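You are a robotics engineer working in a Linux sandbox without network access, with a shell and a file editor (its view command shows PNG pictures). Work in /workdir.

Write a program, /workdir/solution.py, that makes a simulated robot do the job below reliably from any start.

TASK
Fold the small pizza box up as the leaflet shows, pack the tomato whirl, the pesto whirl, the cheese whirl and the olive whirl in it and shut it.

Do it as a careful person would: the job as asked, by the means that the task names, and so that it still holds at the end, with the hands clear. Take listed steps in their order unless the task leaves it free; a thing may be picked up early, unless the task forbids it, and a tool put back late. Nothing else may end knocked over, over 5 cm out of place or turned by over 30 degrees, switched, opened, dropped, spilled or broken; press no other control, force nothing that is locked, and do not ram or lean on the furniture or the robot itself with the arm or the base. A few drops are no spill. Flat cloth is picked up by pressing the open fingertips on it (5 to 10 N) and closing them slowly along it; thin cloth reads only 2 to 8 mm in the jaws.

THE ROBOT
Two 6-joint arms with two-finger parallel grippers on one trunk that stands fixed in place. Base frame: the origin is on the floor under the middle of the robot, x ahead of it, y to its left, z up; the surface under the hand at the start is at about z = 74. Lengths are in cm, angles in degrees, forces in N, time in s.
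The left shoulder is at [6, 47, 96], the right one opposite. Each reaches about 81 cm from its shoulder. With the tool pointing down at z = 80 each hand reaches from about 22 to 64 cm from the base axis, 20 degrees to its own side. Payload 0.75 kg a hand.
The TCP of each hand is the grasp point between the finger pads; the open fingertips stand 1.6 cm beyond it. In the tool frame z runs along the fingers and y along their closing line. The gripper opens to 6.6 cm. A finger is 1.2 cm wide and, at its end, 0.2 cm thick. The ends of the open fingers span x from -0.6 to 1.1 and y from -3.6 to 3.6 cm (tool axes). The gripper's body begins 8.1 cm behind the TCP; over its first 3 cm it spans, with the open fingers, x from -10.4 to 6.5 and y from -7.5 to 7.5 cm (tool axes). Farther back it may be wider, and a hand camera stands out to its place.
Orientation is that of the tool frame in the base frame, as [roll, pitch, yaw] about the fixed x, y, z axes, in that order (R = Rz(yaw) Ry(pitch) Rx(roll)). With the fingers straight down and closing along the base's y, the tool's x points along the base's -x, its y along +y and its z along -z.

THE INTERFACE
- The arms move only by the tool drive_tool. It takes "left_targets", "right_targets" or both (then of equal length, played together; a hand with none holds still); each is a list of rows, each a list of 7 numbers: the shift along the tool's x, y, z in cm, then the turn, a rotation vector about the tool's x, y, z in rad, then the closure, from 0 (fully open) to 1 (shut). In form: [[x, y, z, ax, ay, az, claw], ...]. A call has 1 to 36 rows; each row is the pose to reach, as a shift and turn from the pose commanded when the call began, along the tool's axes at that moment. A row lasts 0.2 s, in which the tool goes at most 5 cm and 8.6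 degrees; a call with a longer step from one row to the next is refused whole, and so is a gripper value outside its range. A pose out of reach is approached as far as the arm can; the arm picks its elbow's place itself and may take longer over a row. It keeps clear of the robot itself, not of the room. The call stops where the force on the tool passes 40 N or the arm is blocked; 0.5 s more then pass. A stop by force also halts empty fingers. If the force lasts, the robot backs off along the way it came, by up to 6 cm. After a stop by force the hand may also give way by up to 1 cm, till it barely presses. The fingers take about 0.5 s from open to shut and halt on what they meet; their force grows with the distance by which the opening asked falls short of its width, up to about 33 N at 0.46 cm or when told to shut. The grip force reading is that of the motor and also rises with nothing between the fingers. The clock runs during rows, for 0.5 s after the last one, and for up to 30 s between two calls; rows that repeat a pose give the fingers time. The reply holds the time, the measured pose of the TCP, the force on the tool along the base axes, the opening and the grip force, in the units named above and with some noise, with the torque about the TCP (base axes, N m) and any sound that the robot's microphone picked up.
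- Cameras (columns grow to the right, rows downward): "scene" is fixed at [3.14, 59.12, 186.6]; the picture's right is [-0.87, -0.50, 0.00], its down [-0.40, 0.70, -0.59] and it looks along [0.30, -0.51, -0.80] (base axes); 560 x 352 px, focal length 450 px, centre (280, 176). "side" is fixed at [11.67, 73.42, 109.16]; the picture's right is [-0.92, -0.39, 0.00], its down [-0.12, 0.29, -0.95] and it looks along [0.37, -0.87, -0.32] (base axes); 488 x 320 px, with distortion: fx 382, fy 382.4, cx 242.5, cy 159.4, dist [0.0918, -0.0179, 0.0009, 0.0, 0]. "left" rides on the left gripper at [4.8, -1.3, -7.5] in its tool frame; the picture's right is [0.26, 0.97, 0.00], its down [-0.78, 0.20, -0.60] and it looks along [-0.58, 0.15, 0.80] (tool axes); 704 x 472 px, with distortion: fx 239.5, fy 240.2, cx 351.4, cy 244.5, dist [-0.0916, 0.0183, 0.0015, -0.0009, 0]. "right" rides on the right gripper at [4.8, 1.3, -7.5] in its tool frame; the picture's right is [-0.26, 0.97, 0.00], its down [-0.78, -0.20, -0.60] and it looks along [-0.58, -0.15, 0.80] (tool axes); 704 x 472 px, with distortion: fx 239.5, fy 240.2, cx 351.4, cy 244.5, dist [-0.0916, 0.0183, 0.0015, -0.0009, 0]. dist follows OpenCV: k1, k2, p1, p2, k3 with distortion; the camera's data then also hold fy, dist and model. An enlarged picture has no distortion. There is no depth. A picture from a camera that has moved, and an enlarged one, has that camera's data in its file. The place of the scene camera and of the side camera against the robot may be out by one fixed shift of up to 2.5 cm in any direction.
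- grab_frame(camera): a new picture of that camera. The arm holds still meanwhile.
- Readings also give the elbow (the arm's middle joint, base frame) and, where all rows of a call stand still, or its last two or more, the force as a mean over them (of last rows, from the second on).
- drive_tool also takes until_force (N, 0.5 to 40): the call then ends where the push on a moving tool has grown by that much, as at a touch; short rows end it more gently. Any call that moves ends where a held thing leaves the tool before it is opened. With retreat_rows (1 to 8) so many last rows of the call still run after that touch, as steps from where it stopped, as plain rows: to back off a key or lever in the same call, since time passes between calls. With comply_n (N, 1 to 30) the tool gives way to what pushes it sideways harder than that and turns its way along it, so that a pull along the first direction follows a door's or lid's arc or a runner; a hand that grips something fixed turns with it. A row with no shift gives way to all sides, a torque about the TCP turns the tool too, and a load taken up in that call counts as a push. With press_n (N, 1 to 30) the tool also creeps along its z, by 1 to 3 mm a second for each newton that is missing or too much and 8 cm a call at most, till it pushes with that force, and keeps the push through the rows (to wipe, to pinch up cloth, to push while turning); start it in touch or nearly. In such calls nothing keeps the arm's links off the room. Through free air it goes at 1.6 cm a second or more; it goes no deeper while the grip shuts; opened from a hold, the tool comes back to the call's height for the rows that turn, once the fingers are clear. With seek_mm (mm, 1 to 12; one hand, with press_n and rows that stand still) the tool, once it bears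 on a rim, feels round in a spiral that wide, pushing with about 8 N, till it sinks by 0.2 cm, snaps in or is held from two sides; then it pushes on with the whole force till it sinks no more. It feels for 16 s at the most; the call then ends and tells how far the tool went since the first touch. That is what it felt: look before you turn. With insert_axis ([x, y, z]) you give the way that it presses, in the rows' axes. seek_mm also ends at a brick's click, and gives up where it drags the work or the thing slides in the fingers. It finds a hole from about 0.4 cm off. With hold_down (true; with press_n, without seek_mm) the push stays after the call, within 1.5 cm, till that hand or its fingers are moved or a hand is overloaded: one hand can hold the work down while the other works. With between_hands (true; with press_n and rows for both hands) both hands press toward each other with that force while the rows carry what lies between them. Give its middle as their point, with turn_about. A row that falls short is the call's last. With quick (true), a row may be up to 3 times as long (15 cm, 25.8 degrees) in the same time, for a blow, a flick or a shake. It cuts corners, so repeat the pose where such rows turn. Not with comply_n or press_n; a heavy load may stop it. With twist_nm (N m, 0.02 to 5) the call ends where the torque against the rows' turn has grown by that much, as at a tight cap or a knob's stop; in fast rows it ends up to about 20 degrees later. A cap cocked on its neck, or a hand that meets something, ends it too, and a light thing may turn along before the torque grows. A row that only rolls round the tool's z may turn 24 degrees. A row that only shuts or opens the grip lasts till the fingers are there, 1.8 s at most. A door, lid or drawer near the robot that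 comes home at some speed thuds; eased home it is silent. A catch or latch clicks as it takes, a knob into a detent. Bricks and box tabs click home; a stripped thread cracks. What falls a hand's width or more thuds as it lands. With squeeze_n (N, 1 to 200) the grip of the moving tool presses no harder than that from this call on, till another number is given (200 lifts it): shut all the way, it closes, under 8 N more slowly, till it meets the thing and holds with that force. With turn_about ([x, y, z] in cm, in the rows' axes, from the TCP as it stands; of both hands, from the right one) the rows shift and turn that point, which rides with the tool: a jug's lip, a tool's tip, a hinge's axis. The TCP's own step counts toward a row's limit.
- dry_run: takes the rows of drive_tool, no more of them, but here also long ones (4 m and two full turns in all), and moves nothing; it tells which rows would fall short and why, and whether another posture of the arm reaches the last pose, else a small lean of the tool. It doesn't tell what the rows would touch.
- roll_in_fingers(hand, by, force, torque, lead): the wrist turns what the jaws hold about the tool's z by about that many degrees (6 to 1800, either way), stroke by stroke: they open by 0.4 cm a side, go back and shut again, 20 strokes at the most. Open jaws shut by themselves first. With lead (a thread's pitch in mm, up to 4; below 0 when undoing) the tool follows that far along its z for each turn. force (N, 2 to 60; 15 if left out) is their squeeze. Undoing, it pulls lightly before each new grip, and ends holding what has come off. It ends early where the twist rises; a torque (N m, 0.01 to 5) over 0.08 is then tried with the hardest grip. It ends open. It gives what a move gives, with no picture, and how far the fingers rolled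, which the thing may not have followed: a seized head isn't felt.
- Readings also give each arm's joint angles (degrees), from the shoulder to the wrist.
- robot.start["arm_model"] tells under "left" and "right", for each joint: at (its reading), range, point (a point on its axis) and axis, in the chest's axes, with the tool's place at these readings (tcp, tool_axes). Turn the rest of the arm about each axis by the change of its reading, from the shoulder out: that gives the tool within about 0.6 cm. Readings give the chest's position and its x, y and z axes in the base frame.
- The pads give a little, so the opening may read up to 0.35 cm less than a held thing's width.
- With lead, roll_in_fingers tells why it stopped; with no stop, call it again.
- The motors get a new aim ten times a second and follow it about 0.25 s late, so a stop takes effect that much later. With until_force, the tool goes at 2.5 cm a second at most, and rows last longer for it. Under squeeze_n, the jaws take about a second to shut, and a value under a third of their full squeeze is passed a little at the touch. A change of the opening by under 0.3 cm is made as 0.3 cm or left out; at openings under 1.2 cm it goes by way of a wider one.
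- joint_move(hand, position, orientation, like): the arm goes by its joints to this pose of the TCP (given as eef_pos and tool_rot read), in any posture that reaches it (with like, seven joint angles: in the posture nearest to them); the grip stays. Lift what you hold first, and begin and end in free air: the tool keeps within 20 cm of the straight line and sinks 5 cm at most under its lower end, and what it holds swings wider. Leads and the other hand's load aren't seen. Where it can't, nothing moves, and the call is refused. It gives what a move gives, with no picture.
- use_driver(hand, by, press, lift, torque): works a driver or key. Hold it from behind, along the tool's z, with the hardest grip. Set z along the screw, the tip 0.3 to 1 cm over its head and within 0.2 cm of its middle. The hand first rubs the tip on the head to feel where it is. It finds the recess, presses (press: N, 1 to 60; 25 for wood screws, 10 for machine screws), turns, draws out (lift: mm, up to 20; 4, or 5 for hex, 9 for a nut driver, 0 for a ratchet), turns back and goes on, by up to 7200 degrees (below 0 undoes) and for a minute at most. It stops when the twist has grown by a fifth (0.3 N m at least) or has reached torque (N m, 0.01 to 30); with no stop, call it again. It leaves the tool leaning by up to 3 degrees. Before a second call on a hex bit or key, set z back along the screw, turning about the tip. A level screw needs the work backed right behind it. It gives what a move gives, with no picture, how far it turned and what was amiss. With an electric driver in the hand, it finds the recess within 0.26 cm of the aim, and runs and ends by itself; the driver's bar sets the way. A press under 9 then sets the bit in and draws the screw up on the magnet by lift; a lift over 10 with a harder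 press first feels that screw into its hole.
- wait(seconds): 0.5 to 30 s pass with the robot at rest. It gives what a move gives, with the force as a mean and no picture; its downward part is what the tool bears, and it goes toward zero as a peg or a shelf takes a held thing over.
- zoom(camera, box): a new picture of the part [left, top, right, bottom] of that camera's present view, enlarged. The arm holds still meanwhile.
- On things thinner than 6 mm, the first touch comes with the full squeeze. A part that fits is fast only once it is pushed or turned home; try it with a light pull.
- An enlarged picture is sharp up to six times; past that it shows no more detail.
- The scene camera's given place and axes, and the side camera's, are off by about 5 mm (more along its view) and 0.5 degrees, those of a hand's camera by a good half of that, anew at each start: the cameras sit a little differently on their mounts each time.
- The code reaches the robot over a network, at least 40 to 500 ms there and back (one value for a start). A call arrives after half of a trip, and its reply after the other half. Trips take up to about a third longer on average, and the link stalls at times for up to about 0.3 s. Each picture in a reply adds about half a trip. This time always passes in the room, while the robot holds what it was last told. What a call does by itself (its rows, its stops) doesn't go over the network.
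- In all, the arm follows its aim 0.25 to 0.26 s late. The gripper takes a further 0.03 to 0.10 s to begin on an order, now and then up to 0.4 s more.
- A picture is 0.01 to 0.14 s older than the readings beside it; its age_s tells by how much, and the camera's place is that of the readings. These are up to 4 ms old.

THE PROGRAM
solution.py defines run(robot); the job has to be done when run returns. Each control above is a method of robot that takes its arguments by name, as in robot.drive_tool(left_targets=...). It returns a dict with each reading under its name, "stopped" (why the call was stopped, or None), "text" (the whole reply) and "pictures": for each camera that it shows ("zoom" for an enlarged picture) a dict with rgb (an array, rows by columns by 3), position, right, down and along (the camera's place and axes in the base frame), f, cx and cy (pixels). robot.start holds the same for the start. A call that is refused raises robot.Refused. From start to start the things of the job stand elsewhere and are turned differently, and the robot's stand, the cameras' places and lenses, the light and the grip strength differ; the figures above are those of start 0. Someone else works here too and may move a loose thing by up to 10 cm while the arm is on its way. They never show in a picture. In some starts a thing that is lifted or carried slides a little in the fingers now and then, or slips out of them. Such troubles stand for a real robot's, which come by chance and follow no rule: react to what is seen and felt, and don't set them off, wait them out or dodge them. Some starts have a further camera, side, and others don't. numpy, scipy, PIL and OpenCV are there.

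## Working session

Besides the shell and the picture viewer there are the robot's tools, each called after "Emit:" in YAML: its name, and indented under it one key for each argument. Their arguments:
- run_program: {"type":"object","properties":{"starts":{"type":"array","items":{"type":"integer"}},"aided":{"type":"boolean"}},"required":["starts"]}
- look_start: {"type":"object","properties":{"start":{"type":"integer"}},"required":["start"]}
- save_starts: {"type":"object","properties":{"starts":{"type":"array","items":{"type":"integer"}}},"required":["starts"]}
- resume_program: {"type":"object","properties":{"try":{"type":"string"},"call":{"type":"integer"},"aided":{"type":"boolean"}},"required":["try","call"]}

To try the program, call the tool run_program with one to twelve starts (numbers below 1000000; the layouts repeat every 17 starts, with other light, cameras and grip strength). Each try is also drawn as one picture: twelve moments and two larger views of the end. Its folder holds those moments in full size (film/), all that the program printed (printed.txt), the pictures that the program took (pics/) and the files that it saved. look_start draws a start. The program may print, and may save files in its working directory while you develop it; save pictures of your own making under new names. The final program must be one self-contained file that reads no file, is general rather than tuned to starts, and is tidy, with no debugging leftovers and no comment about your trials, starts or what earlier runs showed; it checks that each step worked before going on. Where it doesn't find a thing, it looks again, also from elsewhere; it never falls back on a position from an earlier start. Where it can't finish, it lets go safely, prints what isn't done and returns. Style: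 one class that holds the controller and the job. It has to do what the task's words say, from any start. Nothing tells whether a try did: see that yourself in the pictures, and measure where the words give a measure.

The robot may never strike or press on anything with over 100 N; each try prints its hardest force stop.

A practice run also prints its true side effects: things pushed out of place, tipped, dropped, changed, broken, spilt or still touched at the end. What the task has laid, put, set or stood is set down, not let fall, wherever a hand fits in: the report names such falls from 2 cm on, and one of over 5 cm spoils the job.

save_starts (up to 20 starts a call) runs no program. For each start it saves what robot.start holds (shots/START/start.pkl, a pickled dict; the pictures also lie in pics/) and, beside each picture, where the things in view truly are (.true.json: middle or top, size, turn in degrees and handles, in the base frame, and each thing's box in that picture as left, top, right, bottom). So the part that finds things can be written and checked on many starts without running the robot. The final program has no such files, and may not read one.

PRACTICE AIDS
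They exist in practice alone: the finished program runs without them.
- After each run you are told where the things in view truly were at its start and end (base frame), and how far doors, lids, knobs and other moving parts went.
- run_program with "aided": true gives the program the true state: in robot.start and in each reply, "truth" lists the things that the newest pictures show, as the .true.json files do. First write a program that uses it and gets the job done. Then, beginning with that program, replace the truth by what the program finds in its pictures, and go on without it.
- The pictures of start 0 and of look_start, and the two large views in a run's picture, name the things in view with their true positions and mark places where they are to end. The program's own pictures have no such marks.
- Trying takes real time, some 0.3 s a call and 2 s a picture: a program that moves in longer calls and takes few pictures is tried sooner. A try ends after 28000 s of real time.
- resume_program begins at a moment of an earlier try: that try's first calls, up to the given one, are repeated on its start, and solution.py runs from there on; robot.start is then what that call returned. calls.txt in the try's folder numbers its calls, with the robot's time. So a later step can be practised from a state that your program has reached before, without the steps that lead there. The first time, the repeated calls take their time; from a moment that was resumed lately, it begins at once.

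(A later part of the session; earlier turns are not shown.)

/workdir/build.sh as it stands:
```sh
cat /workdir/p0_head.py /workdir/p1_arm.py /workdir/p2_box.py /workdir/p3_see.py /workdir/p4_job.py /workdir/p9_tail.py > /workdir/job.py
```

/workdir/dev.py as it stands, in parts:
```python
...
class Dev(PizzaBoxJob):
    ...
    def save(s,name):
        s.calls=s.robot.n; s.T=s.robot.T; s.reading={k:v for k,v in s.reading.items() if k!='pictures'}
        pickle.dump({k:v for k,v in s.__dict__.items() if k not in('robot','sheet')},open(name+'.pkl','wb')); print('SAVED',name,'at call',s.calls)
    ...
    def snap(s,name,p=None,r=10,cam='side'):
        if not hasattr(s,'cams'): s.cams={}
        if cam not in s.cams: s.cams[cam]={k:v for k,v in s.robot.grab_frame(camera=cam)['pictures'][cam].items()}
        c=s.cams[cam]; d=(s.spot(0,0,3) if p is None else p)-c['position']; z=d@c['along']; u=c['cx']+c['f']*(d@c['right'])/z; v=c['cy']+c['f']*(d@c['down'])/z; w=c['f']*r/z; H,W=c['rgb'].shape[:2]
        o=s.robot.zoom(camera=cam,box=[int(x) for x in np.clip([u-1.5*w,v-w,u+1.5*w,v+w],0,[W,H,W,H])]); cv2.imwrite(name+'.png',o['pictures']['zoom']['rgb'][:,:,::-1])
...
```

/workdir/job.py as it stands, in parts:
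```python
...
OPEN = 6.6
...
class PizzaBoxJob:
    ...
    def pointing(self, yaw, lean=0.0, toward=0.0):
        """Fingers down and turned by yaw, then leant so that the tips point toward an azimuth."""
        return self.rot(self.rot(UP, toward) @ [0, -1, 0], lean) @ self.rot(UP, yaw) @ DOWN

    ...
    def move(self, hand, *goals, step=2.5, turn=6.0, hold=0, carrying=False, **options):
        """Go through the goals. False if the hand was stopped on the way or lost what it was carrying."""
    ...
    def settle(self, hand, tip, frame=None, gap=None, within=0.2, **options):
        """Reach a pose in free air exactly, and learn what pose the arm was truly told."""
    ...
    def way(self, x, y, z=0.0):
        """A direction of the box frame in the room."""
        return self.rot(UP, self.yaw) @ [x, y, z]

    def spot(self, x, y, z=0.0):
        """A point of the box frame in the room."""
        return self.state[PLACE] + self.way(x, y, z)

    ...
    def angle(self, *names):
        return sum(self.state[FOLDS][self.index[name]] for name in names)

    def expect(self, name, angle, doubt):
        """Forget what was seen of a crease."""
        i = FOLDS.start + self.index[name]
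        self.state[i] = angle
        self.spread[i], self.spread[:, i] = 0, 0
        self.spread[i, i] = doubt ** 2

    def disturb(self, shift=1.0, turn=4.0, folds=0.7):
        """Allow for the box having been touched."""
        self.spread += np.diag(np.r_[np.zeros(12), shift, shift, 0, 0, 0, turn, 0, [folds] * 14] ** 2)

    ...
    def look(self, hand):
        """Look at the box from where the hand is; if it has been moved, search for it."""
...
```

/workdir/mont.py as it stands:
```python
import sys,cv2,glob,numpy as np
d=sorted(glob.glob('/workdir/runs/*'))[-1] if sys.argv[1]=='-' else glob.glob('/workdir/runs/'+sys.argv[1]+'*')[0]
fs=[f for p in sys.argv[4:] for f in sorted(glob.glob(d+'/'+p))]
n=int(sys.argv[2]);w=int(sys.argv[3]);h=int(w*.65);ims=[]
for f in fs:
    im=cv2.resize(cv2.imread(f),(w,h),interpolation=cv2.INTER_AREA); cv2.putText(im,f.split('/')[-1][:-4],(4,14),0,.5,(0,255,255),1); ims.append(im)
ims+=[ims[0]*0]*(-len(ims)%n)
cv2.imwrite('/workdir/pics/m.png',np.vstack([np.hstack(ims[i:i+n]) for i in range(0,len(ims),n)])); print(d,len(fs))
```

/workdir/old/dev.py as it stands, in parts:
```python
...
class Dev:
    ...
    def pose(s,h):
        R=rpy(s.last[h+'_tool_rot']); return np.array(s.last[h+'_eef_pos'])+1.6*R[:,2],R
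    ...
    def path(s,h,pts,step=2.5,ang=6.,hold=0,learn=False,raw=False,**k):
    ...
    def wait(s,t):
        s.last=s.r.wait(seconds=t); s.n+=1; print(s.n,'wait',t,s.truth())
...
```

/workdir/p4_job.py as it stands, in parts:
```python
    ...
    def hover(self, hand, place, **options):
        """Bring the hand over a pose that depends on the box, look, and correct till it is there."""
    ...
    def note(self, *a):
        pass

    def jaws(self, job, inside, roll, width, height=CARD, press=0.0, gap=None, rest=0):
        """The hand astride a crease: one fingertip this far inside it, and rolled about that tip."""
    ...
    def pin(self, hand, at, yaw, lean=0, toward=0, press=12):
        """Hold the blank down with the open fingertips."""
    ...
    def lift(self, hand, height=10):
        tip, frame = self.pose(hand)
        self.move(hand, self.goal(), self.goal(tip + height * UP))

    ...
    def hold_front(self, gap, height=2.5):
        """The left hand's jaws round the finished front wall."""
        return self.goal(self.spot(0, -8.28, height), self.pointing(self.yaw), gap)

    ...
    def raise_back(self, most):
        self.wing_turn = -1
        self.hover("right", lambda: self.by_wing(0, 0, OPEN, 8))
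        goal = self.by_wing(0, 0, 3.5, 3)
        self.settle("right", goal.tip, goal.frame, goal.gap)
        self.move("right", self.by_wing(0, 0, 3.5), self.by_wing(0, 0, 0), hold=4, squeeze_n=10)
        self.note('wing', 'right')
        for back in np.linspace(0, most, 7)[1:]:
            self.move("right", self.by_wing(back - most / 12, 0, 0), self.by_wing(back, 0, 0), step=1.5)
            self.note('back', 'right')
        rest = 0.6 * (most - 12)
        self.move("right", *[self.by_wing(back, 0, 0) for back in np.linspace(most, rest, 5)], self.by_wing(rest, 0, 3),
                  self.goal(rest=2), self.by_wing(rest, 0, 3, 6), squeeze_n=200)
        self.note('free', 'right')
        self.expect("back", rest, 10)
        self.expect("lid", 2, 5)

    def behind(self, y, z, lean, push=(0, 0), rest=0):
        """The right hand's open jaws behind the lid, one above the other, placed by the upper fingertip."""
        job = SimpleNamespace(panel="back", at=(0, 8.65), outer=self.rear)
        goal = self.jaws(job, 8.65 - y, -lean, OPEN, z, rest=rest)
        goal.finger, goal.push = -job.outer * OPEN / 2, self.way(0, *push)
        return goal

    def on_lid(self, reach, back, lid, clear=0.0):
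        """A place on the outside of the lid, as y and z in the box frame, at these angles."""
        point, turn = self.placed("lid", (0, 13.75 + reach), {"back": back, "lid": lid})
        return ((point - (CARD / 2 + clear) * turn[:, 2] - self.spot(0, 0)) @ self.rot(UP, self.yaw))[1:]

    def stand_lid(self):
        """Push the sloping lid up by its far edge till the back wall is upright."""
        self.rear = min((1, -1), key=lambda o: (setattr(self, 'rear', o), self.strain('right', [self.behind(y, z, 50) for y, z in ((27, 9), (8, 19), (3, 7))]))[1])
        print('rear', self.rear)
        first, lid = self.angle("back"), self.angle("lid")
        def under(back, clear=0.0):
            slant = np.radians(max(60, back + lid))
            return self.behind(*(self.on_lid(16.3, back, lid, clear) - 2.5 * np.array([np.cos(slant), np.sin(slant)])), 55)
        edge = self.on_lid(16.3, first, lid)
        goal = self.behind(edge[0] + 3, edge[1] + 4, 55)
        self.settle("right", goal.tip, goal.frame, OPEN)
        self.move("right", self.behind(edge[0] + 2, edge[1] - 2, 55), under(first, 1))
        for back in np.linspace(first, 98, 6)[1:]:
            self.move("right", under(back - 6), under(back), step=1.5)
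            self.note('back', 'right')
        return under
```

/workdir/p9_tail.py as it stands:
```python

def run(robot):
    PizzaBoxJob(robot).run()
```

Emit:
resume_program:
  try: "058_start7"
  call: 356
  aided: true

```text
start 7: the program ran to its end; ended at 1085 s after 157 calls; force stops 0; side effects: wj box is still touched; picture: runs/059_start7/film.png
truly, at the start (base frame, cm): small pizza box middle [41.1, 7.8, 74.1], turned -177.0 degrees; tomato whirl middle [35.7, -35.6, 75.5], turned -81.0 degrees; small pizza box inside top [41.1, 7.7, 74.3], turned -177.0 degrees; pesto whirl middle [37.1, -44.1, 75.5], turned -11.0 degrees; cheese whirl middle [44.2, -34.2, 75.5], turned 59.0 degrees; olive whirl middle [45.6, -42.7, 75.5], turned 129.0 degrees; small pizza box right back ear middle [31.0, -3.9, 74.1], turned to 0.0 degrees (shut 90.0, open 0.0); small pizza box right side middle [30.4, 7.3, 74.1], turned to -0.0 degrees (shut 90.0, open 0.0); small pizza box back wall middle [41.7, -3.4, 74.1], turned to -0.0 degrees (shut 90.0, open 0.0); small pizza box right lid wing middle [32.6, -14.9, 74.1], turned to 0.0 degrees (shut 90.0, open 0.0); small pizza box lid middle [42.2, -14.1, 74.1], turned to 0.0 degrees (shut 90.0, open 0.0); small pizza box right front ear middle [29.8, 18.5, 74.1], turned to -0.0 degrees (shut 90.0, open 0.0); small pizza box left back ear middle [52.4, -2.8, 74.1], turned to 0.0 degrees (shut 90.0, open 0.0); small pizza box front wall middle [40.5, 19.0, 74.1], turned to -0.0 degrees (shut 90.0, open 0.0); small pizza box left side middle [51.8, 8.4, 74.1], turned to -0.0 degrees (shut 90.0, open 0.0); small baking tray middle [40.7, -39.2, 74.5], turned -81.0 degrees
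truly, at the end (base frame, cm): small pizza box middle [36.5, 9.0, 74.1], turned 179.0 degrees; tomato whirl middle [35.7, -35.6, 75.5], turned -81.0 degrees; small pizza box inside top [36.5, 8.8, 74.3], turned 179.0 degrees; pesto whirl middle [37.1, -44.1, 75.5], turned -11.0 degrees; cheese whirl middle [44.2, -34.2, 75.5], turned 59.0 degrees; olive whirl middle [45.6, -42.7, 75.5], turned 129.0 degrees; small pizza box left side middle [44.7, 8.8, 76.7], turned to 89.1 degrees (shut 90.0, open 0.0); small pizza box left back ear middle [41.7, 0.7, 76.7], turned to 93.2 degrees (shut 90.0, open 0.0); small pizza box right side middle [28.3, 9.2, 76.7], turned to 89.1 degrees (shut 90.0, open 0.0); small pizza box right back ear middle [31.0, 0.8, 76.7], turned to 90.8 degrees (shut 90.0, open 0.0); small pizza box inner wall middle [36.7, 17.0, 76.8], turned to 91.4 degrees (shut 90.0, open 0.0); small pizza box back wall middle [36.3, -2.1, 75.0], turned to 19.0 degrees (shut 90.0, open 0.0); small pizza box front wall middle [36.8, 17.7, 76.7], turned to 89.4 degrees (shut 90.0, open 0.0); small pizza box wall top middle [36.8, 17.3, 79.3], turned to 87.8 degrees (shut 90.0, open 0.0); small pizza box right front ear middle [31.5, 17.5, 76.7], turned to 89.6 degrees (shut 90.0, open 0.0); small pizza box right lid wing middle [28.2, -11.8, 80.3], turned to 86.1 degrees (shut 90.0, open 0.0)
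truly, parts that move: small pizza box right back ear turns from 90 (shut) to 0 (open) degrees: 0 at the start, 0 to 172 on the way, 90.8 at the end; small pizza box right side turns from 90 (shut) to 0 (open) degrees: -0 at the start, -0 to 89.3 on the way, 89.1 at the end; small pizza box back wall turns from 90 (shut) to 0 (open) degrees: -0 at the start, -0.1 to 65.9 on the way, 19 at the end; small pizza box right lid wing turns from 90 (shut) to 0 (open) degrees: 0 at the start, 0 to 164.5 on the way, 86.1 at the end; small pizza box lid turns from 90 (shut) to 0 (open) degrees: 0 at the start, -3.3 to 7.5 on the way, -3.3 at the end; small pizza box right front ear turns from 90 (shut) to 0 (open) degrees: -0 at the start, -0 to 89.6 on the way, 89.6 at the end; small pizza box left back ear turns from 90 (shut) to 0 (open) degrees: 0 at the start, 0 to 172 on the way, 93.2 at the end; small pizza box front wall turns from 90 (shut) to 0 (open) degrees: -0 at the start, -0 to 89.7 on the way, 89.4 at the end
```

```bash
cd /workdir && ./lg2 | grep -v ' \(down\|shut\|roll\) ' | sed 's/ err \[[^]]*\]//; s/[lr]be=[0-9]* *//g'
```

```text
/workdir/runs/059_start7/
 358 look l ok 53/159 s2 box 38.0,22.1,183 err(0.4,-1.2,1) 
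 361 hold l at [0.05 -8.32 2.36] w 0.88/0.6 gf 14 F [-1 1 2] | 37.6,22.4,182 in=91
 362 moved l at [0.18 -8.19 2.52] w 0.88/0.6 gf 13 F [-10 10 3] | 37.6,14.3,179 in=91
SAVED shifted at call 364
outer 1
 366 look r ok 61/146 s2 box 38.0,14.4,179 err(0.4,0.1,-0) 
 375 look r ok 58/149 s1 box 38.3,14.3,179 err(0.3,0.1,0) rw=27/28
 385 look r ok 55/146 s1 box 38.2,14.3,179 err(0.3,0.2,0) rw=55/56
 389 bend r at [7.08 24.12 0.64] w 5.43/5.4 gf 0 F [-10 -12 20] | 37.9,14.1,179 rw=60 to=89 in=91
 390 bend r at [6.63 24.06 1.46] w 4.91/4.8 gf 0 F [-12 -13 23] | 37.9,14.1,179 rw=82 to=89 in=91
 391 bend r at [5.83 24.13 1.39] w 3.46/3.6 gf 0 F [-13 -12 25] | 37.9,14.1,179 rw=107 to=89 in=91
 392 bend r at [5.49 24.15 1.23] w 2.73/2.6 gf 0 F [-13 -12 26] | 37.9,14.1,179 rw=121 to=89 in=91
 395 look r ok 58/143 s0 box 38.4,14.4,179 err(0.4,0.3,0) rw=63/64
 399 bend r at [6.4 24.13 1.18] w 5.54/5.6 gf 0 F [-11 -13 21] | 38.0,14.1,179 rw=76 to=89 in=91
 400 bend r at [5.44 24.16 1.59] w 4.11/4.2 gf 0 F [-13 -10 24] | 38.0,14.2,179 rw=106 to=89 in=91
 401 bend r at [4.95 24.14 1.29] w 2.88/2.9 gf 0 F [-13 -12 26] | 38.0,14.2,179 rw=131 to=89 in=91
 402 bend r at [4.2 24.18 0.93] w 1.32/1.4 gf 0 F [-6 -4 28] | 38.0,14.1,179 rw=164 to=89 in=91
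 405 look r ok 54/137 s1 box 38.4,14.3,179 err(0.3,0.2,0) rw=88/86
outer -1
 407 look r ok 35/102 s3 box 38.6,14.3,179 err(0.5,0.2,-0) /94
 416 look r ok 28/98 s0 box 38.4,14.3,178 err(0.5,0.1,-1) /94 lw=7/0~7
 426 look r ok 29/107 s1 box 38.0,14.4,177 err(0.6,0.1,0) /94 lw=29/28
 437 look r ok 31/107 s1 box 37.8,14.3,177 err(0.5,-0.0,-0) /93 lw=54/55
 440 bend r at [-6.95 24.01 0.62] w 5.43/5.3 gf 1 F [9 11 9] | 37.4,14.3,177 rw=86 to=88 in=91 lw=65
 441 bend r at [-6.44 24.01 1.35] w 4.72/4.8 gf 0 F [9 10 10] | 37.4,14.3,177 rw=86 to=88 in=91 lw=90
 442 bend r at [-5.79 23.98 1.39] w 3.48/3.6 gf 0 F [5 8 21] | 37.4,14.3,177 rw=86 to=88 in=91 lw=112
 443 bend r at [-5.4 23.99 1.11] w 2.53/2.6 gf 0 F [5 8 29] | 37.4,14.3,177 rw=86 to=88 in=91 lw=136
 446 look r ok 28/102 s0 box 38.0,14.3,177 err(0.7,0.0,-0) to=84/88 /93 lw=69/70
 449 bend r at [-5.66 24.05 1.17] w 5.56/5.7 gf 0 F [6 9 12] | 37.4,14.4,177 rw=86 to=88 in=91 lw=88
 450 bend r at [-4.89 24.07 1.55] w 4.3/4.4 gf 0 F [0 4 20] | 37.4,14.4,177 rw=86 to=88 in=91 lw=116
 451 bend r at [-4.39 24.06 1.26] w 3.08/3.1 gf 0 F [-2 -2 31] | 37.4,14.4,177 rw=86 to=88 in=91 lw=142
 452 bend r at [-3.69 24.07 0.81] w 1.48/1.6 gf 0 F [-3 -3 32] | 37.4,14.4,177 rw=86 to=88 in=91 lw=167
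 455 look r ok 32/99 s0 box 38.0,14.3,177 err(0.6,-0.1,-0) to=84/88 /93 lw=85/88
SAVED wings at call 455
outer -1
 457 look r ok 24/43 s3 box 38.2,14.6,177 err(0.8,0.2,-0) to=84/88
 468 look r ok 22/55 s2 box 37.8,15.2,178 err(0.5,0.2,1) to=84/88 fl=30/29
 478 look r ok 20/55 s1 box 37.3,15.7,179 err(-0.1,0.6,2) to=84/88 fl=52/57
 481 bend r at [-0.08 29.42 0.66] w 5.41/5.3 gf 0 F [-8 -11 20] | 37.4,15.1,178 rw=86 to=88 in=91 lw=88 fl=66
 482 bend r at [-0.06 28.84 1.31] w 4.58/4.7 gf 0 F [-7 -11 20] | 37.4,15.1,178 rw=86 to=88 in=91 lw=88 fl=92
 483 bend r at [-0.08 28.2 1.38] w 3.4/3.5 gf 0 F [-9 -14 23] | 37.4,15.1,178 rw=86 to=88 in=91 lw=88 fl=115
 484 bend r at [-0.03 27.79 1.1 ] w 2.44/2.5 gf 0 F [-2 -8 24] | 37.4,15.1,178 rw=86 to=88 in=91 lw=88 fl=139
 487 look r ok 17/53 s1 box 37.2,15.8,179 err(-0.1,0.7,2) to=84/88 fl=66/72
SAVED flap at call 487
 490 look l ok 63/152 s13 box 37.7,15.0,178 err(0.4,-0.1,1) to=83/88 fl=67/72 /93
 492 hold l at [-0.01 -8.39 2.41] w 0.89/0.6 gf 14 F [3 -3 9] | 37.3,15.0,177 rw=86 to=89 fl=72
 493 moved l at [0.05 -8.32 2.5 ] w 0.88/0.6 gf 13 F [-10 11 3] | 36.5,8.9,179 rw=86 to=89 fl=72
 496 look l ok 52/116 s1 box 36.8,9.1,180 err(0.3,0.2,1) to=83/88 fl=67/72 /93
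 500 pin l at [-0.25 1.99 0.51] w 6.59/6.6 gf 1 F [0 -5 17] | 36.6,8.9,179 rw=86 to=88 fl=72
SAVED pin at call 500
 502 look r ok 40/159 s15 box 37.1,9.0,179 err(0.5,0.1,0) to=83/88 /93
 505 wing r at [7.87 26.32 2.79] w 0.24/0.0 gf 12 F [2 2 4] | 36.5,8.9,179 rw=89 in=91 fl=72
 506 back r at [7.8 25.3 6.23] w 0.24/0.0 gf 11 F [-1 0 -10] | 36.5,8.9,179 ba=9 rw=91 li=3 in=91 fl=72
 507 back r at [7.81 23.86 9.12] w 0.25/0.0 gf 10 F [1 1 -11] | 36.5,8.9,179 ba=18 rw=90 li=6 in=91 fl=72
 508 back r at [7.77 21.75 11.92] w 0.25/0.0 gf 11 F [-4 -5 -7] | 36.5,9.0,179 ba=28 rw=90 li=8 in=91 fl=72
 509 back r at [7.79 19.35 14.16] w 0.25/0.0 gf 10 F [-6 -13 -5] | 36.5,9.0,179 ba=40 rw=90 li=5 in=91 fl=72
 510 back r at [7.75 16.63 15.95] w 0.25/0.0 gf 10 F [-7 -14 -6] | 36.5,9.0,179 ba=51 rw=89 li=4 in=91 fl=72
 511 back r at [7.65 13.66 17.35] w 0.26/0.0 gf 11 F [-8 -19 -2] | 36.5,9.0,179 ba=66 rw=89 li=-3 in=91 fl=70
 512 free r at [7.43 21.9 18. ] w 3.03/3.0 gf 0 F [-1 1 -7] | 36.5,9.0,179 ba=19 rw=86 to=88 in=91
 513 look r ok 44/139 s5 box 37.2,9.0,179 err(0.7,0.0,0) to=83/88 ba=20/19 /93
SAVED back at call 513
```

```bash
cd /workdir
python3 - <<'E'
s=open('p4_job.py').read()
s=s.replace('''        goal = self.jaws(job, 8.65 - y, -lean, OPEN, z, rest=rest)
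        goal.finger, goal.push = -job.outer * OPEN / 2, self.way(0, *push)''','''        width = np.clip(z - 4, 1.5, OPEN) if width is None else width
        goal = self.jaws(job, 8.65 - y, -lean, width, z, rest=rest)
        goal.finger, goal.push = -job.outer * width / 2, self.way(0, *push)''').replace("def behind(self, y, z, lean, push=(0, 0), rest=0):","def behind(self, y, z, lean, width=None, push=(0, 0), rest=0):")
s=s.replace("""self.settle("right", goal.tip, goal.frame, OPEN)
        self.move("right", self.behind(edge[0] + 2""","""self.settle("right", goal.tip, goal.frame, goal.gap)
        self.move("right", self.behind(edge[0] + 2""")
open('p4_job.py','w').write(s)
E
sh build.sh
cat > solution.py <<'E'
import sys
sys.path.insert(0,'/workdir')
from dev import *
@guard
def run(robot):
    d=Dev(robot,'059_start7/back.pkl')
    under=d.stand_lid()
    d.snap('a',d.spot(0,5,8),20)
    d.move('right',*[under(b) for b in (85,70,55,45)],under(30),step=1.5)
    d.note('rest','right')
    tip=d.pose('right')[0]
    d.move('right',d.goal(tip+d.way(0,5,0)),d.goal(tip+d.way(0,6,8)))
    d.note('free','right')
    d.expect('back',35,10); d.expect('lid',3,6)
    d.lift('left',10)
    d.look('left'); d.look('right')
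    d.snap('b',d.spot(0,5,8),20)
    d.save('stood')
E
```

```text
(no output)
```

Emit:
resume_program:
  try: "059_start7"
  call: 513
  aided: true

```text
start 7: the program ran to its end; ended at 1112 s after 14 calls; force stops 0; side effects: none; picture: runs/060_start7/film.png
truly, at the start (base frame, cm): small pizza box middle [41.1, 7.8, 74.1], turned -177.0 degrees; tomato whirl middle [35.7, -35.6, 75.5], turned -81.0 degrees; small pizza box inside top [41.1, 7.7, 74.3], turned -177.0 degrees; pesto whirl middle [37.1, -44.1, 75.5], turned -11.0 degrees; cheese whirl middle [44.2, -34.2, 75.5], turned 59.0 degrees; olive whirl middle [45.6, -42.7, 75.5], turned 129.0 degrees; small pizza box right back ear middle [31.0, -3.9, 74.1], turned to 0.0 degrees (shut 90.0, open 0.0); small pizza box right side middle [30.4, 7.3, 74.1], turned to -0.0 degrees (shut 90.0, open 0.0); small pizza box back wall middle [41.7, -3.4, 74.1], turned to -0.0 degrees (shut 90.0, open 0.0); small pizza box right lid wing middle [32.6, -14.9, 74.1], turned to 0.0 degrees (shut 90.0, open 0.0); small pizza box lid middle [42.2, -14.1, 74.1], turned to 0.0 degrees (shut 90.0, open 0.0); small pizza box right front ear middle [29.8, 18.5, 74.1], turned to -0.0 degrees (shut 90.0, open 0.0); small pizza box left back ear middle [52.4, -2.8, 74.1], turned to 0.0 degrees (shut 90.0, open 0.0); small pizza box front wall middle [40.5, 19.0, 74.1], turned to -0.0 degrees (shut 90.0, open 0.0); small pizza box left side middle [51.8, 8.4, 74.1], turned to -0.0 degrees (shut 90.0, open 0.0); small baking tray middle [40.7, -39.2, 74.5], turned -81.0 degrees
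truly, at the end (base frame, cm): small pizza box middle [36.6, 9.0, 74.1], turned 178.0 degrees; tomato whirl middle [35.7, -35.6, 75.5], turned -81.0 degrees; small pizza box inside top [36.6, 8.8, 74.3], turned 178.0 degrees; pesto whirl middle [37.1, -44.1, 75.5], turned -11.0 degrees; cheese whirl middle [44.2, -34.2, 75.5], turned 59.0 degrees; olive whirl middle [45.6, -42.7, 75.5], turned 129.0 degrees; small pizza box lid flap middle [35.8, -17.2, 87.8], turned to 69.6 degrees (shut 90.0, open 0.0); small pizza box wall top middle [36.8, 17.3, 79.3], turned to 87.8 degrees (shut 90.0, open 0.0); small pizza box left side middle [44.8, 8.7, 76.7], turned to 89.1 degrees (shut 90.0, open 0.0); small pizza box left back ear middle [41.7, 0.7, 76.7], turned to 93.2 degrees (shut 90.0, open 0.0); small pizza box right side middle [28.4, 9.2, 76.7], turned to 89.1 degrees (shut 90.0, open 0.0); small pizza box right back ear middle [31.0, 0.9, 76.7], turned to 90.7 degrees (shut 90.0, open 0.0); small pizza box inner wall middle [36.8, 16.9, 76.8], turned to 91.4 degrees (shut 90.0, open 0.0); small pizza box front wall middle [36.8, 17.7, 76.7], turned to 89.4 degrees (shut 90.0, open 0.0); small pizza box back wall middle [36.3, -1.8, 75.5], turned to 32.9 degrees (shut 90.0, open 0.0); small pizza box lid middle [36.0, -10.8, 81.3], turned to -0.3 degrees (shut 90.0, open 0.0)
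truly, parts that move: small pizza box right back ear turns from 90 (shut) to 0 (open) degrees: 0 at the start, 0 to 91.2 on the way, 90.7 at the end; small pizza box right side turns from 90 (shut) to 0 (open) degrees: -0 at the start, -0 to 89.3 on the way, 89.1 at the end; small pizza box back wall turns from 90 (shut) to 0 (open) degrees: -0 at the start, -0.1 to 90.5 on the way, 32.9 at the end; small pizza box right lid wing turns from 90 (shut) to 0 (open) degrees: 0 at the start, 0 to 164.5 on the way, 86.1 at the end; small pizza box lid turns from 90 (shut) to 0 (open) degrees: 0 at the start, -3.3 to 9.5 on the way, -0.3 at the end; small pizza box right front ear turns from 90 (shut) to 0 (open) degrees: -0 at the start, -0 to 89.6 on the way, 89.6 at the end; small pizza box left back ear turns from 90 (shut) to 0 (open) degrees: 0 at the start, 0 to 93.8 on the way, 93.2 at the end; small pizza box front wall turns from 90 (shut) to 0 (open) degrees: -0 at the start, -0 to 89.7 on the way, 89.4 at the end
```

```bash
cd /workdir && ./lg2 | sed 's/[lr]be=[0-9]* *//g'; python3 mont.py - 2 640 '?.png' 'v*.jpg'
```

```text
/workdir/runs/060_start7/
rear -1
 516 back r at [-0.13 26.73 7.47] err [-0.13 -0.11 -0.04] w 5.91/5.9 gf 0 F [-1 -2 -10] | 36.5,9.0,178 ba=33 to=88 in=91 fl=70
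 517 back r at [-0.12 23.12 11.61] err [-0.12 -0.04 0.03] w 6.59/6.6 gf 0 F [0 -2 -9] | 36.5,9.0,178 ba=47 li=5 to=88 in=91 fl=70
 518 back r at [-0.08 18.44 14.68] err [-0.08 -0.03 0.07] w 6.59/6.6 gf 0 F [1 -2 -9] | 36.5,9.0,178 ba=61 li=7 to=88 in=91 fl=70
 519 back r at [-0.11 13.6 16.33] err [-0.11 0.04 0.23] w 6.59/6.6 gf 0 F [-9 -9 3] | 36.5,9.0,178 ba=75 li=9 in=91 lw=88 fl=70
 520 back r at [-0.02 8.44 16.34] err [-0.02 0.01 0.12] w 6.59/6.6 gf 0 F [-9 -10 3] | 36.5,9.0,178 ba=90 rw=86 li=9 in=91 lw=88 fl=70
 522 rest r at [0.12 27.38 6.33] err [0.12 -0.03 -0.13] w 4.13/4.2 gf 0 F [1 1 4] | 36.5,9.0,178 ba=33 to=88 in=91 fl=70
 523 free r at [0.17 33.26 14.55] err [0.05 -0.12 0.22] w 4.13/4.2 gf 0 F [-1 1 -9] | 36.5,9.0,178 ba=33 to=88 in=91 fl=70
 525 look l ok 55/134 s1 box 37.2,9.0,179 err(0.6,0.0,1) to=83/88 ba=32/33 li=1 /93
 526 look r ok 13/40 s4 box 37.1,8.9,178 err(0.5,-0.1,0) to=82/88 /93
SAVED stood at call 527
/workdir/runs/060_start7 4
```

View /workdir/pics/m.png

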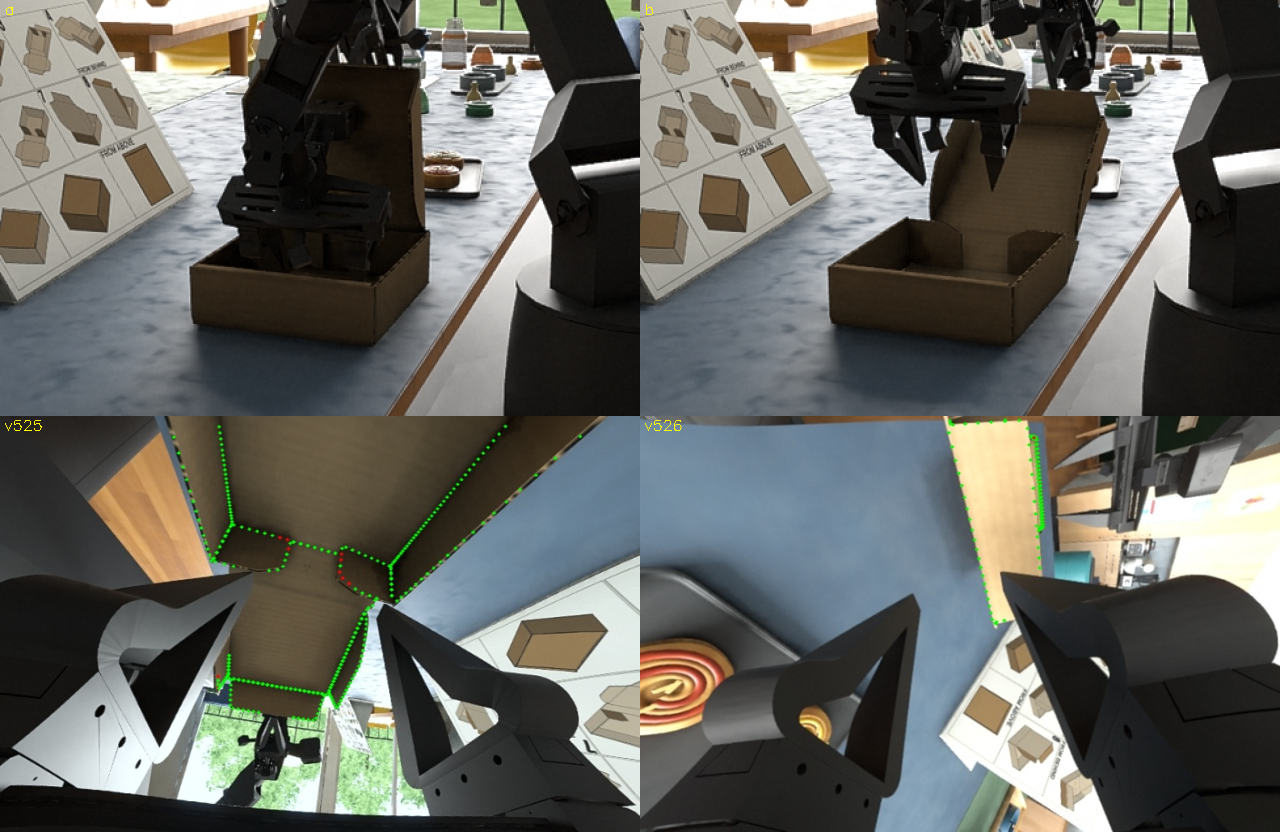

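```bash
cd /workdir
cat >> p4_job.py <<'E'

    def over_hinge(self, lid, reach=5.5, back_off=0.0):
        """The right hand with one fingertip on the lid and the other against the back wall."""
        y, z = self.on_lid(reach, 90, lid)
        run, drop = 8.8 + back_off - y, z - 4.0
        return self.behind(y, z, np.degrees(np.arctan2(drop, run)), min(np.hypot(run, drop), OPEN))

    def before(self, y, z, lean=50):
        """The left hand's open fingertips side by side in front of the box, pointing at it."""
        return self.goal(self.spot(0, y, z), self.pointing(self.yaw - 90, lean, self.yaw + 90), OPEN)

    def shut(self):
        self.hover("left", lambda: self.hold_front(OPEN, 12))
        goal = self.hold_front(3.5, 6.5)
        self.settle("left", goal.tip, goal.frame, goal.gap)
        self.move("left", self.hold_front(3.5), self.hold_front(0.6), hold=3)
        self.stand_lid()
        self.move("right", *[self.behind(*self.on_lid(reach, 90, lid), lean) for reach, lid, lean in ((11, 14, 52), (9, 20, 49), (8, 26, 46))], step=1)
        self.note('tilt', 'right')
        self.move("left", self.hold_front(3.5), self.goal(rest=2), self.hold_front(3.5, 7))
        self.expect("back", 90, 2)
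        self.expect("lid", 26, 6)
        goal = self.before(-17, 12)
        self.settle("left", goal.tip, goal.frame, goal.gap)
        self.note('off', 'left')
        for reach, lid, lean in ((7, 36, 44), (6.5, 46, 42), (6, 56, 38)):
            self.move("right", self.behind(*self.on_lid(reach, 90, lid), lean), step=1)
            self.note('lid', 'right')
        self.move("right", self.over_hinge(64, back_off=0.6), self.over_hinge(70), step=1)
        self.note('lid', 'right')
        self.expect("lid", 70, 6)
        self.disturb(0.5, 2)
        self.look("left")
E
sh build.sh
cat > solution.py <<'E'
import sys
sys.path.insert(0,'/workdir')
from dev import *
@guard
def run(robot):
    d=Dev(robot,'060_start7/stood.pkl')
    d.shut()
    d.snap('a',d.spot(0,-3,6),12)
    d.save('ajar')
    y,z=d.on_lid(16.3,90,d.angle('lid'))
    print(y,z)
    goal=d.before(y-5,z-1.8)
    d.settle('left',goal.tip,goal.frame)
    for p in ((y-2,z-2),(y-1.2,z-2.5),(-7.3,z-3)):
        d.move('left',d.before(*p),step=.7); d.note('flap','left')
    d.snap('b',d.spot(0,-3,6),12)
    for lid in (74,78,82):
        d.move('right',d.over_hinge(lid),step=.5); d.note('lid','right')
    d.snap('c',d.spot(0,-3,6),12)
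    d.move('left',d.before(-11,z-1)); d.note('away','left')
    for lid in (86,90,94):
        d.move('right',d.over_hinge(lid),step=.5); d.note('lid','right')
    d.snap('d',d.spot(0,-3,6),12)
    d.save('down')
    d.lift('right'); d.note('free','right')
    d.robot.wait(seconds=5); d.note('free','right')
    d.snap('e',d.spot(0,-3,6),12)
E
```

```text
(no output)
```

Emit:
resume_program:
  try: "060_start7"
  call: 527
  aided: true

```text
start 7: the program ran to its end; ended at 1181 s after 40 calls; force stops 0; side effects: none; picture: runs/061_start7/film.png
truly, at the start (base frame, cm): small pizza box middle [41.1, 7.8, 74.1], turned -177.0 degrees; tomato whirl middle [35.7, -35.6, 75.5], turned -81.0 degrees; small pizza box inside top [41.1, 7.7, 74.3], turned -177.0 degrees; pesto whirl middle [37.1, -44.1, 75.5], turned -11.0 degrees; cheese whirl middle [44.2, -34.2, 75.5], turned 59.0 degrees; olive whirl middle [45.6, -42.7, 75.5], turned 129.0 degrees; small pizza box right back ear middle [31.0, -3.9, 74.1], turned to 0.0 degrees (shut 90.0, open 0.0); small pizza box right side middle [30.4, 7.3, 74.1], turned to -0.0 degrees (shut 90.0, open 0.0); small pizza box back wall middle [41.7, -3.4, 74.1], turned to -0.0 degrees (shut 90.0, open 0.0); small pizza box right lid wing middle [32.6, -14.9, 74.1], turned to 0.0 degrees (shut 90.0, open 0.0); small pizza box lid middle [42.2, -14.1, 74.1], turned to 0.0 degrees (shut 90.0, open 0.0); small pizza box right front ear middle [29.8, 18.5, 74.1], turned to -0.0 degrees (shut 90.0, open 0.0); small pizza box left back ear middle [52.4, -2.8, 74.1], turned to 0.0 degrees (shut 90.0, open 0.0); small pizza box front wall middle [40.5, 19.0, 74.1], turned to -0.0 degrees (shut 90.0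, open 0.0); small pizza box left side middle [51.8, 8.4, 74.1], turned to -0.0 degrees (shut 90.0, open 0.0); small baking tray middle [40.7, -39.2, 74.5], turned -81.0 degrees
truly, at the end (base frame, cm): small pizza box middle [35.7, 33.8, 74.1], turned -178.0 degrees; tomato whirl middle [35.7, -35.6, 75.5], turned -81.0 degrees; small pizza box inside top [35.7, 33.6, 74.3], turned -178.0 degrees; pesto whirl middle [37.1, -44.1, 75.5], turned -11.0 degrees; cheese whirl middle [44.2, -34.2, 75.5], turned 59.0 degrees; olive whirl middle [45.6, -42.7, 75.5], turned 129.0 degrees; small pizza box lid flap middle [36.4, 9.2, 89.5], turned to 70.7 degrees (shut 90.0, open 0.0); small pizza box lid middle [36.2, 14.6, 82.2], turned to 7.8 degrees (shut 90.0, open 0.0); small pizza box left lid wing middle [44.0, 15.9, 83.9], turned to 87.5 degrees (shut 90.0, open 0.0); small pizza box back wall middle [36.0, 23.0, 75.5], turned to 32.8 degrees (shut 90.0, open 0.0); small pizza box right lid wing middle [28.4, 15.4, 83.9], turned to 86.0 degrees (shut 90.0, open 0.0); small pizza box left back ear middle [41.3, 25.7, 76.7], turned to 92.7 degrees (shut 90.0, open 0.0); small pizza box right back ear middle [30.6, 25.3, 76.7], turned to 90.5 degrees (shut 90.0, open 0.0); small pizza box left side middle [43.9, 34.0, 76.7], turned to 89.0 degrees (shut 90.0, open 0.0); small pizza box right side middle [27.5, 33.5, 76.7], turned to 89.0 degrees (shut 90.0, open 0.0); small pizza box wall top middle [35.4, 42.1, 79.3], turned to 87.0 degrees (shut 90.0, open 0.0)
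truly, parts that move: small pizza box right back ear turns from 90 (shut) to 0 (open) degrees: 0 at the start, 0 to 90.8 on the way, 90.5 at the end; small pizza box right side turns from 90 (shut) to 0 (open) degrees: -0 at the start, -0 to 89.1 on the way, 89 at the end; small pizza box back wall turns from 90 (shut) to 0 (open) degrees: -0 at the start, -0 to 90.5 on the way, 32.8 at the end; small pizza box right lid wing turns from 90 (shut) to 0 (open) degrees: 0 at the start, 0 to 86.1 on the way, 86 at the end; small pizza box lid turns from 90 (shut) to 0 (open) degrees: 0 at the start, -1.1 to 28.1 on the way, 7.8 at the end; small pizza box right front ear turns from 90 (shut) to 0 (open) degrees: -0 at the start, -0 to 89.6 on the way, 89.6 at the end; small pizza box left back ear turns from 90 (shut) to 0 (open) degrees: 0 at the start, 0 to 93.2 on the way, 92.7 at the end; small pizza box front wall turns from 90 (shut) to 0 (open) degrees: -0 at the start, -0 to 89.6 on the way, 89.4 at the end
```

```bash
cd /workdir && ./lg2 | sed 's/[lr]be=[0-9]* *//g; s/to=8. //; s/in=91 //'; python3 mont.py - 3 520 '?.png' 'v5[4-9]*.jpg'
```

```text
/workdir/runs/061_start7/
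 529 look l ok 53/142 s2 box 37.0,8.9,179 err(0.4,-0.1,1) to=82/88 /93
rear -1
 535 back r at [-0.18 24.14 10.69] err [-0.18 -0.09 0.09] w 6.6/6.6 gf 0 F [0 -2 -8] | 36.6,8.7,178 ba=46 rw=86 in=93 lw=88 fl=70
 536 back r at [-0.22 20.31 13.65] err [-0.22 -0.01 0.04] w 6.59/6.6 gf 0 F [0 -2 -9] | 36.6,8.7,178 ba=59 rw=86 li=2 in=93 lw=88 fl=70
 537 back r at [-0.12 16.34 15.61] err [-0.12 -0.01 0.18] w 6.59/6.6 gf 0 F [-8 -8 3] | 36.6,8.7,178 ba=71 rw=86 li=4 in=93 lw=88 fl=70
 538 back r at [-0.13 11.99 16.62] err [-0.13 -0.09 0.34] w 6.59/6.6 gf 0 F [-9 -9 2] | 36.6,8.7,178 ba=83 rw=86 li=6 in=93 lw=88 fl=70
 539 back r at [-0.11 7.6 16.44] err [-0.11 -0.12 0.3 ] w 6.59/6.6 gf 0 F [-8 -11 3] | 36.5,8.7,178 ba=90 rw=86 li=13 in=93 lw=88 fl=70
 540 tilt r at [-0.27 7.33 10.69] err [-0.27 -0.25 0.56] w 6.6/6.6 gf 0 F [-8 -11 5] | 36.5,8.7,178 ba=90 rw=86 li=28 in=93 lw=88
 544 off l at [0.1 -17.04 11.93] err [0. 0. 0.] w 6.59/6.6 gf 0 F [-9 2 3] | 36.8,21.1,179 ba=52 rw=86 li=11 in=92 lw=88 fl=70
 545 lid r at [-0.12 6.89 8.98] err [-0.12 -0.14 0.28] w 6.6/6.6 gf 0 F [-8 -11 4] | 36.8,21.1,179 ba=51 rw=86 li=11 in=92 lw=88 fl=70
 546 lid r at [-0.25 6.07 8.35] err [-0.25 -0.19 0.44] w 5.9/5.9 gf 0 F [-9 -12 5] | 36.8,21.2,179 ba=51 rw=86 li=11 in=92 lw=88 fl=70
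 547 lid r at [-0.04 5.38 7.67] err [-0.04 -0.25 0.4 ] w 4.7/4.7 gf 0 F [-9 -12 4] | 36.6,24.0,179 ba=48 rw=86 li=10 in=92 lw=88 fl=70
 548 lid r at [-0.18 6. 6.04] err [-0.18 -0.16 0.41] w 6.15/6.2 gf 0 F [-9 -13 3] | 36.4,27.0,180 rw=86 li=9 in=92 lw=88 fl=70
 549 look l FAIL 2/94 s16 box 36.4,10.0,181 err(0.0,-17.0,1) to=82/87 li=85/9~6 /93
 549 look l FAIL -5/44 s5 box 50.2,-1.0,161 err(13.8,-28.0,-19) to=82/87 li=70/9~6 rw=90/86 /93
SAVED ajar at call 550
-6.611612198446543 10.968337856149006
 552 flap l at [0.03 -8.5 9. ] err [0.03 0.11 0.03] w 6.59/6.6 gf 0 F [-9 5 4] | 36.4,27.1,180 ba=40 rw=86 li=9 in=92 lw=88 fl=70
 553 flap l at [-0.04 -7.75 8.47] err [-0.04 0.06 0. ] w 6.59/6.6 gf 0 F [-9 6 5] | 36.4,27.1,180 ba=40 rw=86 li=9 in=92 lw=88 fl=70
 554 flap l at [-0.01 -7.24 7.93] err [-0.02 0.07 -0.03] w 6.59/6.6 gf 0 F [-10 6 4] | 36.4,27.1,180 ba=40 rw=86 li=9 in=92 lw=88 fl=70
 556 lid r at [-0.09 5.95 5.87] err [-0.09 -0.15 0.42] w 6.15/6.1 gf 0 F [-8 -14 2] | 36.3,28.1,180 ba=39 rw=86 li=9 in=92 lw=88 fl=70
 557 lid r at [-0.18 5.89 5.69] err [-0.18 -0.16 0.42] w 6.15/6.1 gf 0 F [-10 -14 2] | 36.1,29.3,181 ba=38 rw=86 li=9 in=92 lw=88 fl=70
 558 lid r at [-0.12 5.81 5.48] err [-0.12 -0.2 0.4 ] w 6.15/6.0 gf 0 F [-9 -15 2] | 36.0,30.4,181 ba=37 rw=86 li=8 in=92 lw=88 fl=70
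 560 away l at [0.1 -10.81 9.98] err [0.1 0.19 0.01] w 6.59/6.6 gf 0 F [11 -5 -9] | 36.0,30.4,181 ba=37 rw=86 li=8 in=92 lw=88 fl=70
 561 lid r at [-0.16 5.73 5.38] err [-0.16 -0.26 0.49] w 5.85/5.9 gf 0 F [-9 -16 2] | 35.9,31.6,181 ba=36 rw=86 li=8 in=92 lw=88 fl=71
 562 lid r at [-0.04 5.72 5.21] err [-0.04 -0.26 0.51] w 5.85/5.8 gf 0 F [-11 -17 3] | 35.8,32.7,181 ba=34 rw=86 li=8 in=92 lw=88 fl=71
 563 lid r at [-0.08 5.79 5.01] err [-0.08 -0.19 0.5 ] w 5.85/5.7 gf 0 F [-11 -19 2] | 35.7,33.8,182 ba=33 rw=86 li=8 in=92 lw=88 fl=71
SAVED down at call 564
 565 free r at [0.02 5.64 14.94] err [0.1 -0.15 -0.07] w 5.85/5.7 gf 0 F [0 0 -6] | 35.7,33.8,182 ba=33 rw=86 li=8 in=92 lw=88 fl=71
 566 free r at [0.02 5.64 14.94] err [0.1 -0.15 -0.07] w 5.85/5.7 gf 0 F [0 0 -6] | 35.7,33.8,182 ba=33 rw=86 li=8 in=92 lw=88 fl=71
/workdir/runs/061_start7 6
```

View /workdir/pics/m.png

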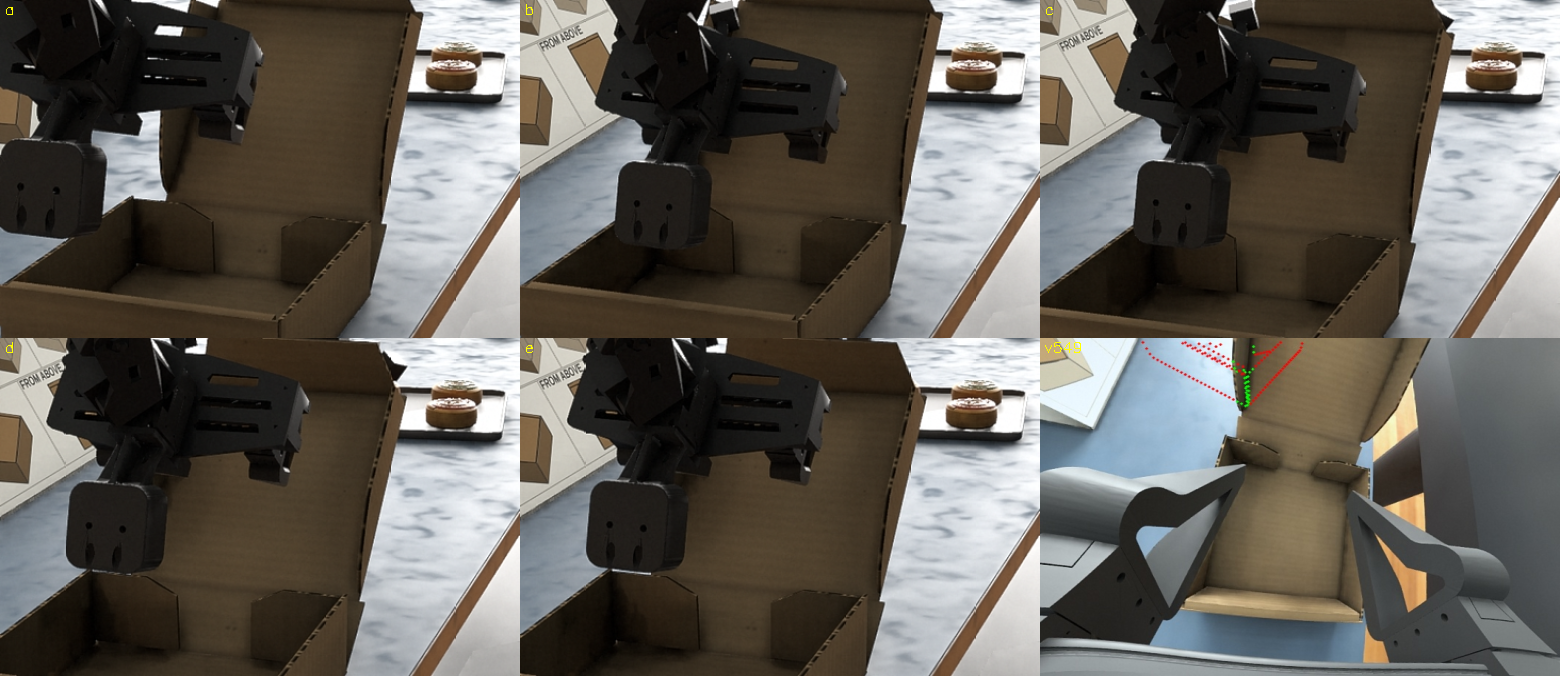

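```bash
cd /workdir && python3 - <<'E'
s=open('p4_job.py').read()
i=s.index('    def before(self')
s=s[:i]+'''    def before(self, y, z, lean=48):
        """The left hand's open fingertips side by side in front of the box, placed by their upper corners."""
        frame = self.pointing(self.yaw - 90, lean, self.yaw + 90)
        return self.goal(self.spot(0, y, z) - 0.55 * frame[:, 0], frame, OPEN)

    def shut(self):
        self.hover("left", lambda: self.before(-14, 11))
        goal = self.before(-10.5, 4.3)
        self.settle("left", goal.tip, goal.frame)
        self.move("left", self.before(-8.8, 4.3), step=0.7)
        self.stand_lid()
        for reach, lid, lean in ((11, 14, 52), (9, 20, 49), (8, 28, 46), (7, 36, 44), (6.5, 46, 42), (6, 56, 38)):
            self.move("right", self.behind(*self.on_lid(reach, 90, lid), lean), step=1)
            self.note('lid', 'right')
        self.move("right", self.over_hinge(63, back_off=0.6), self.over_hinge(68), step=1)
        self.note('lid', 'right')
        self.expect("back", 90, 2)
        self.expect("lid", 68, 6)
        self.disturb(0.5, 2)
        self.move("left", self.before(-13, 4.3), self.before(-15, 12))
        self.look("left")
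'''
open('p4_job.py','w').write(s)
E
sh build.sh
```

```text
(no output)
```

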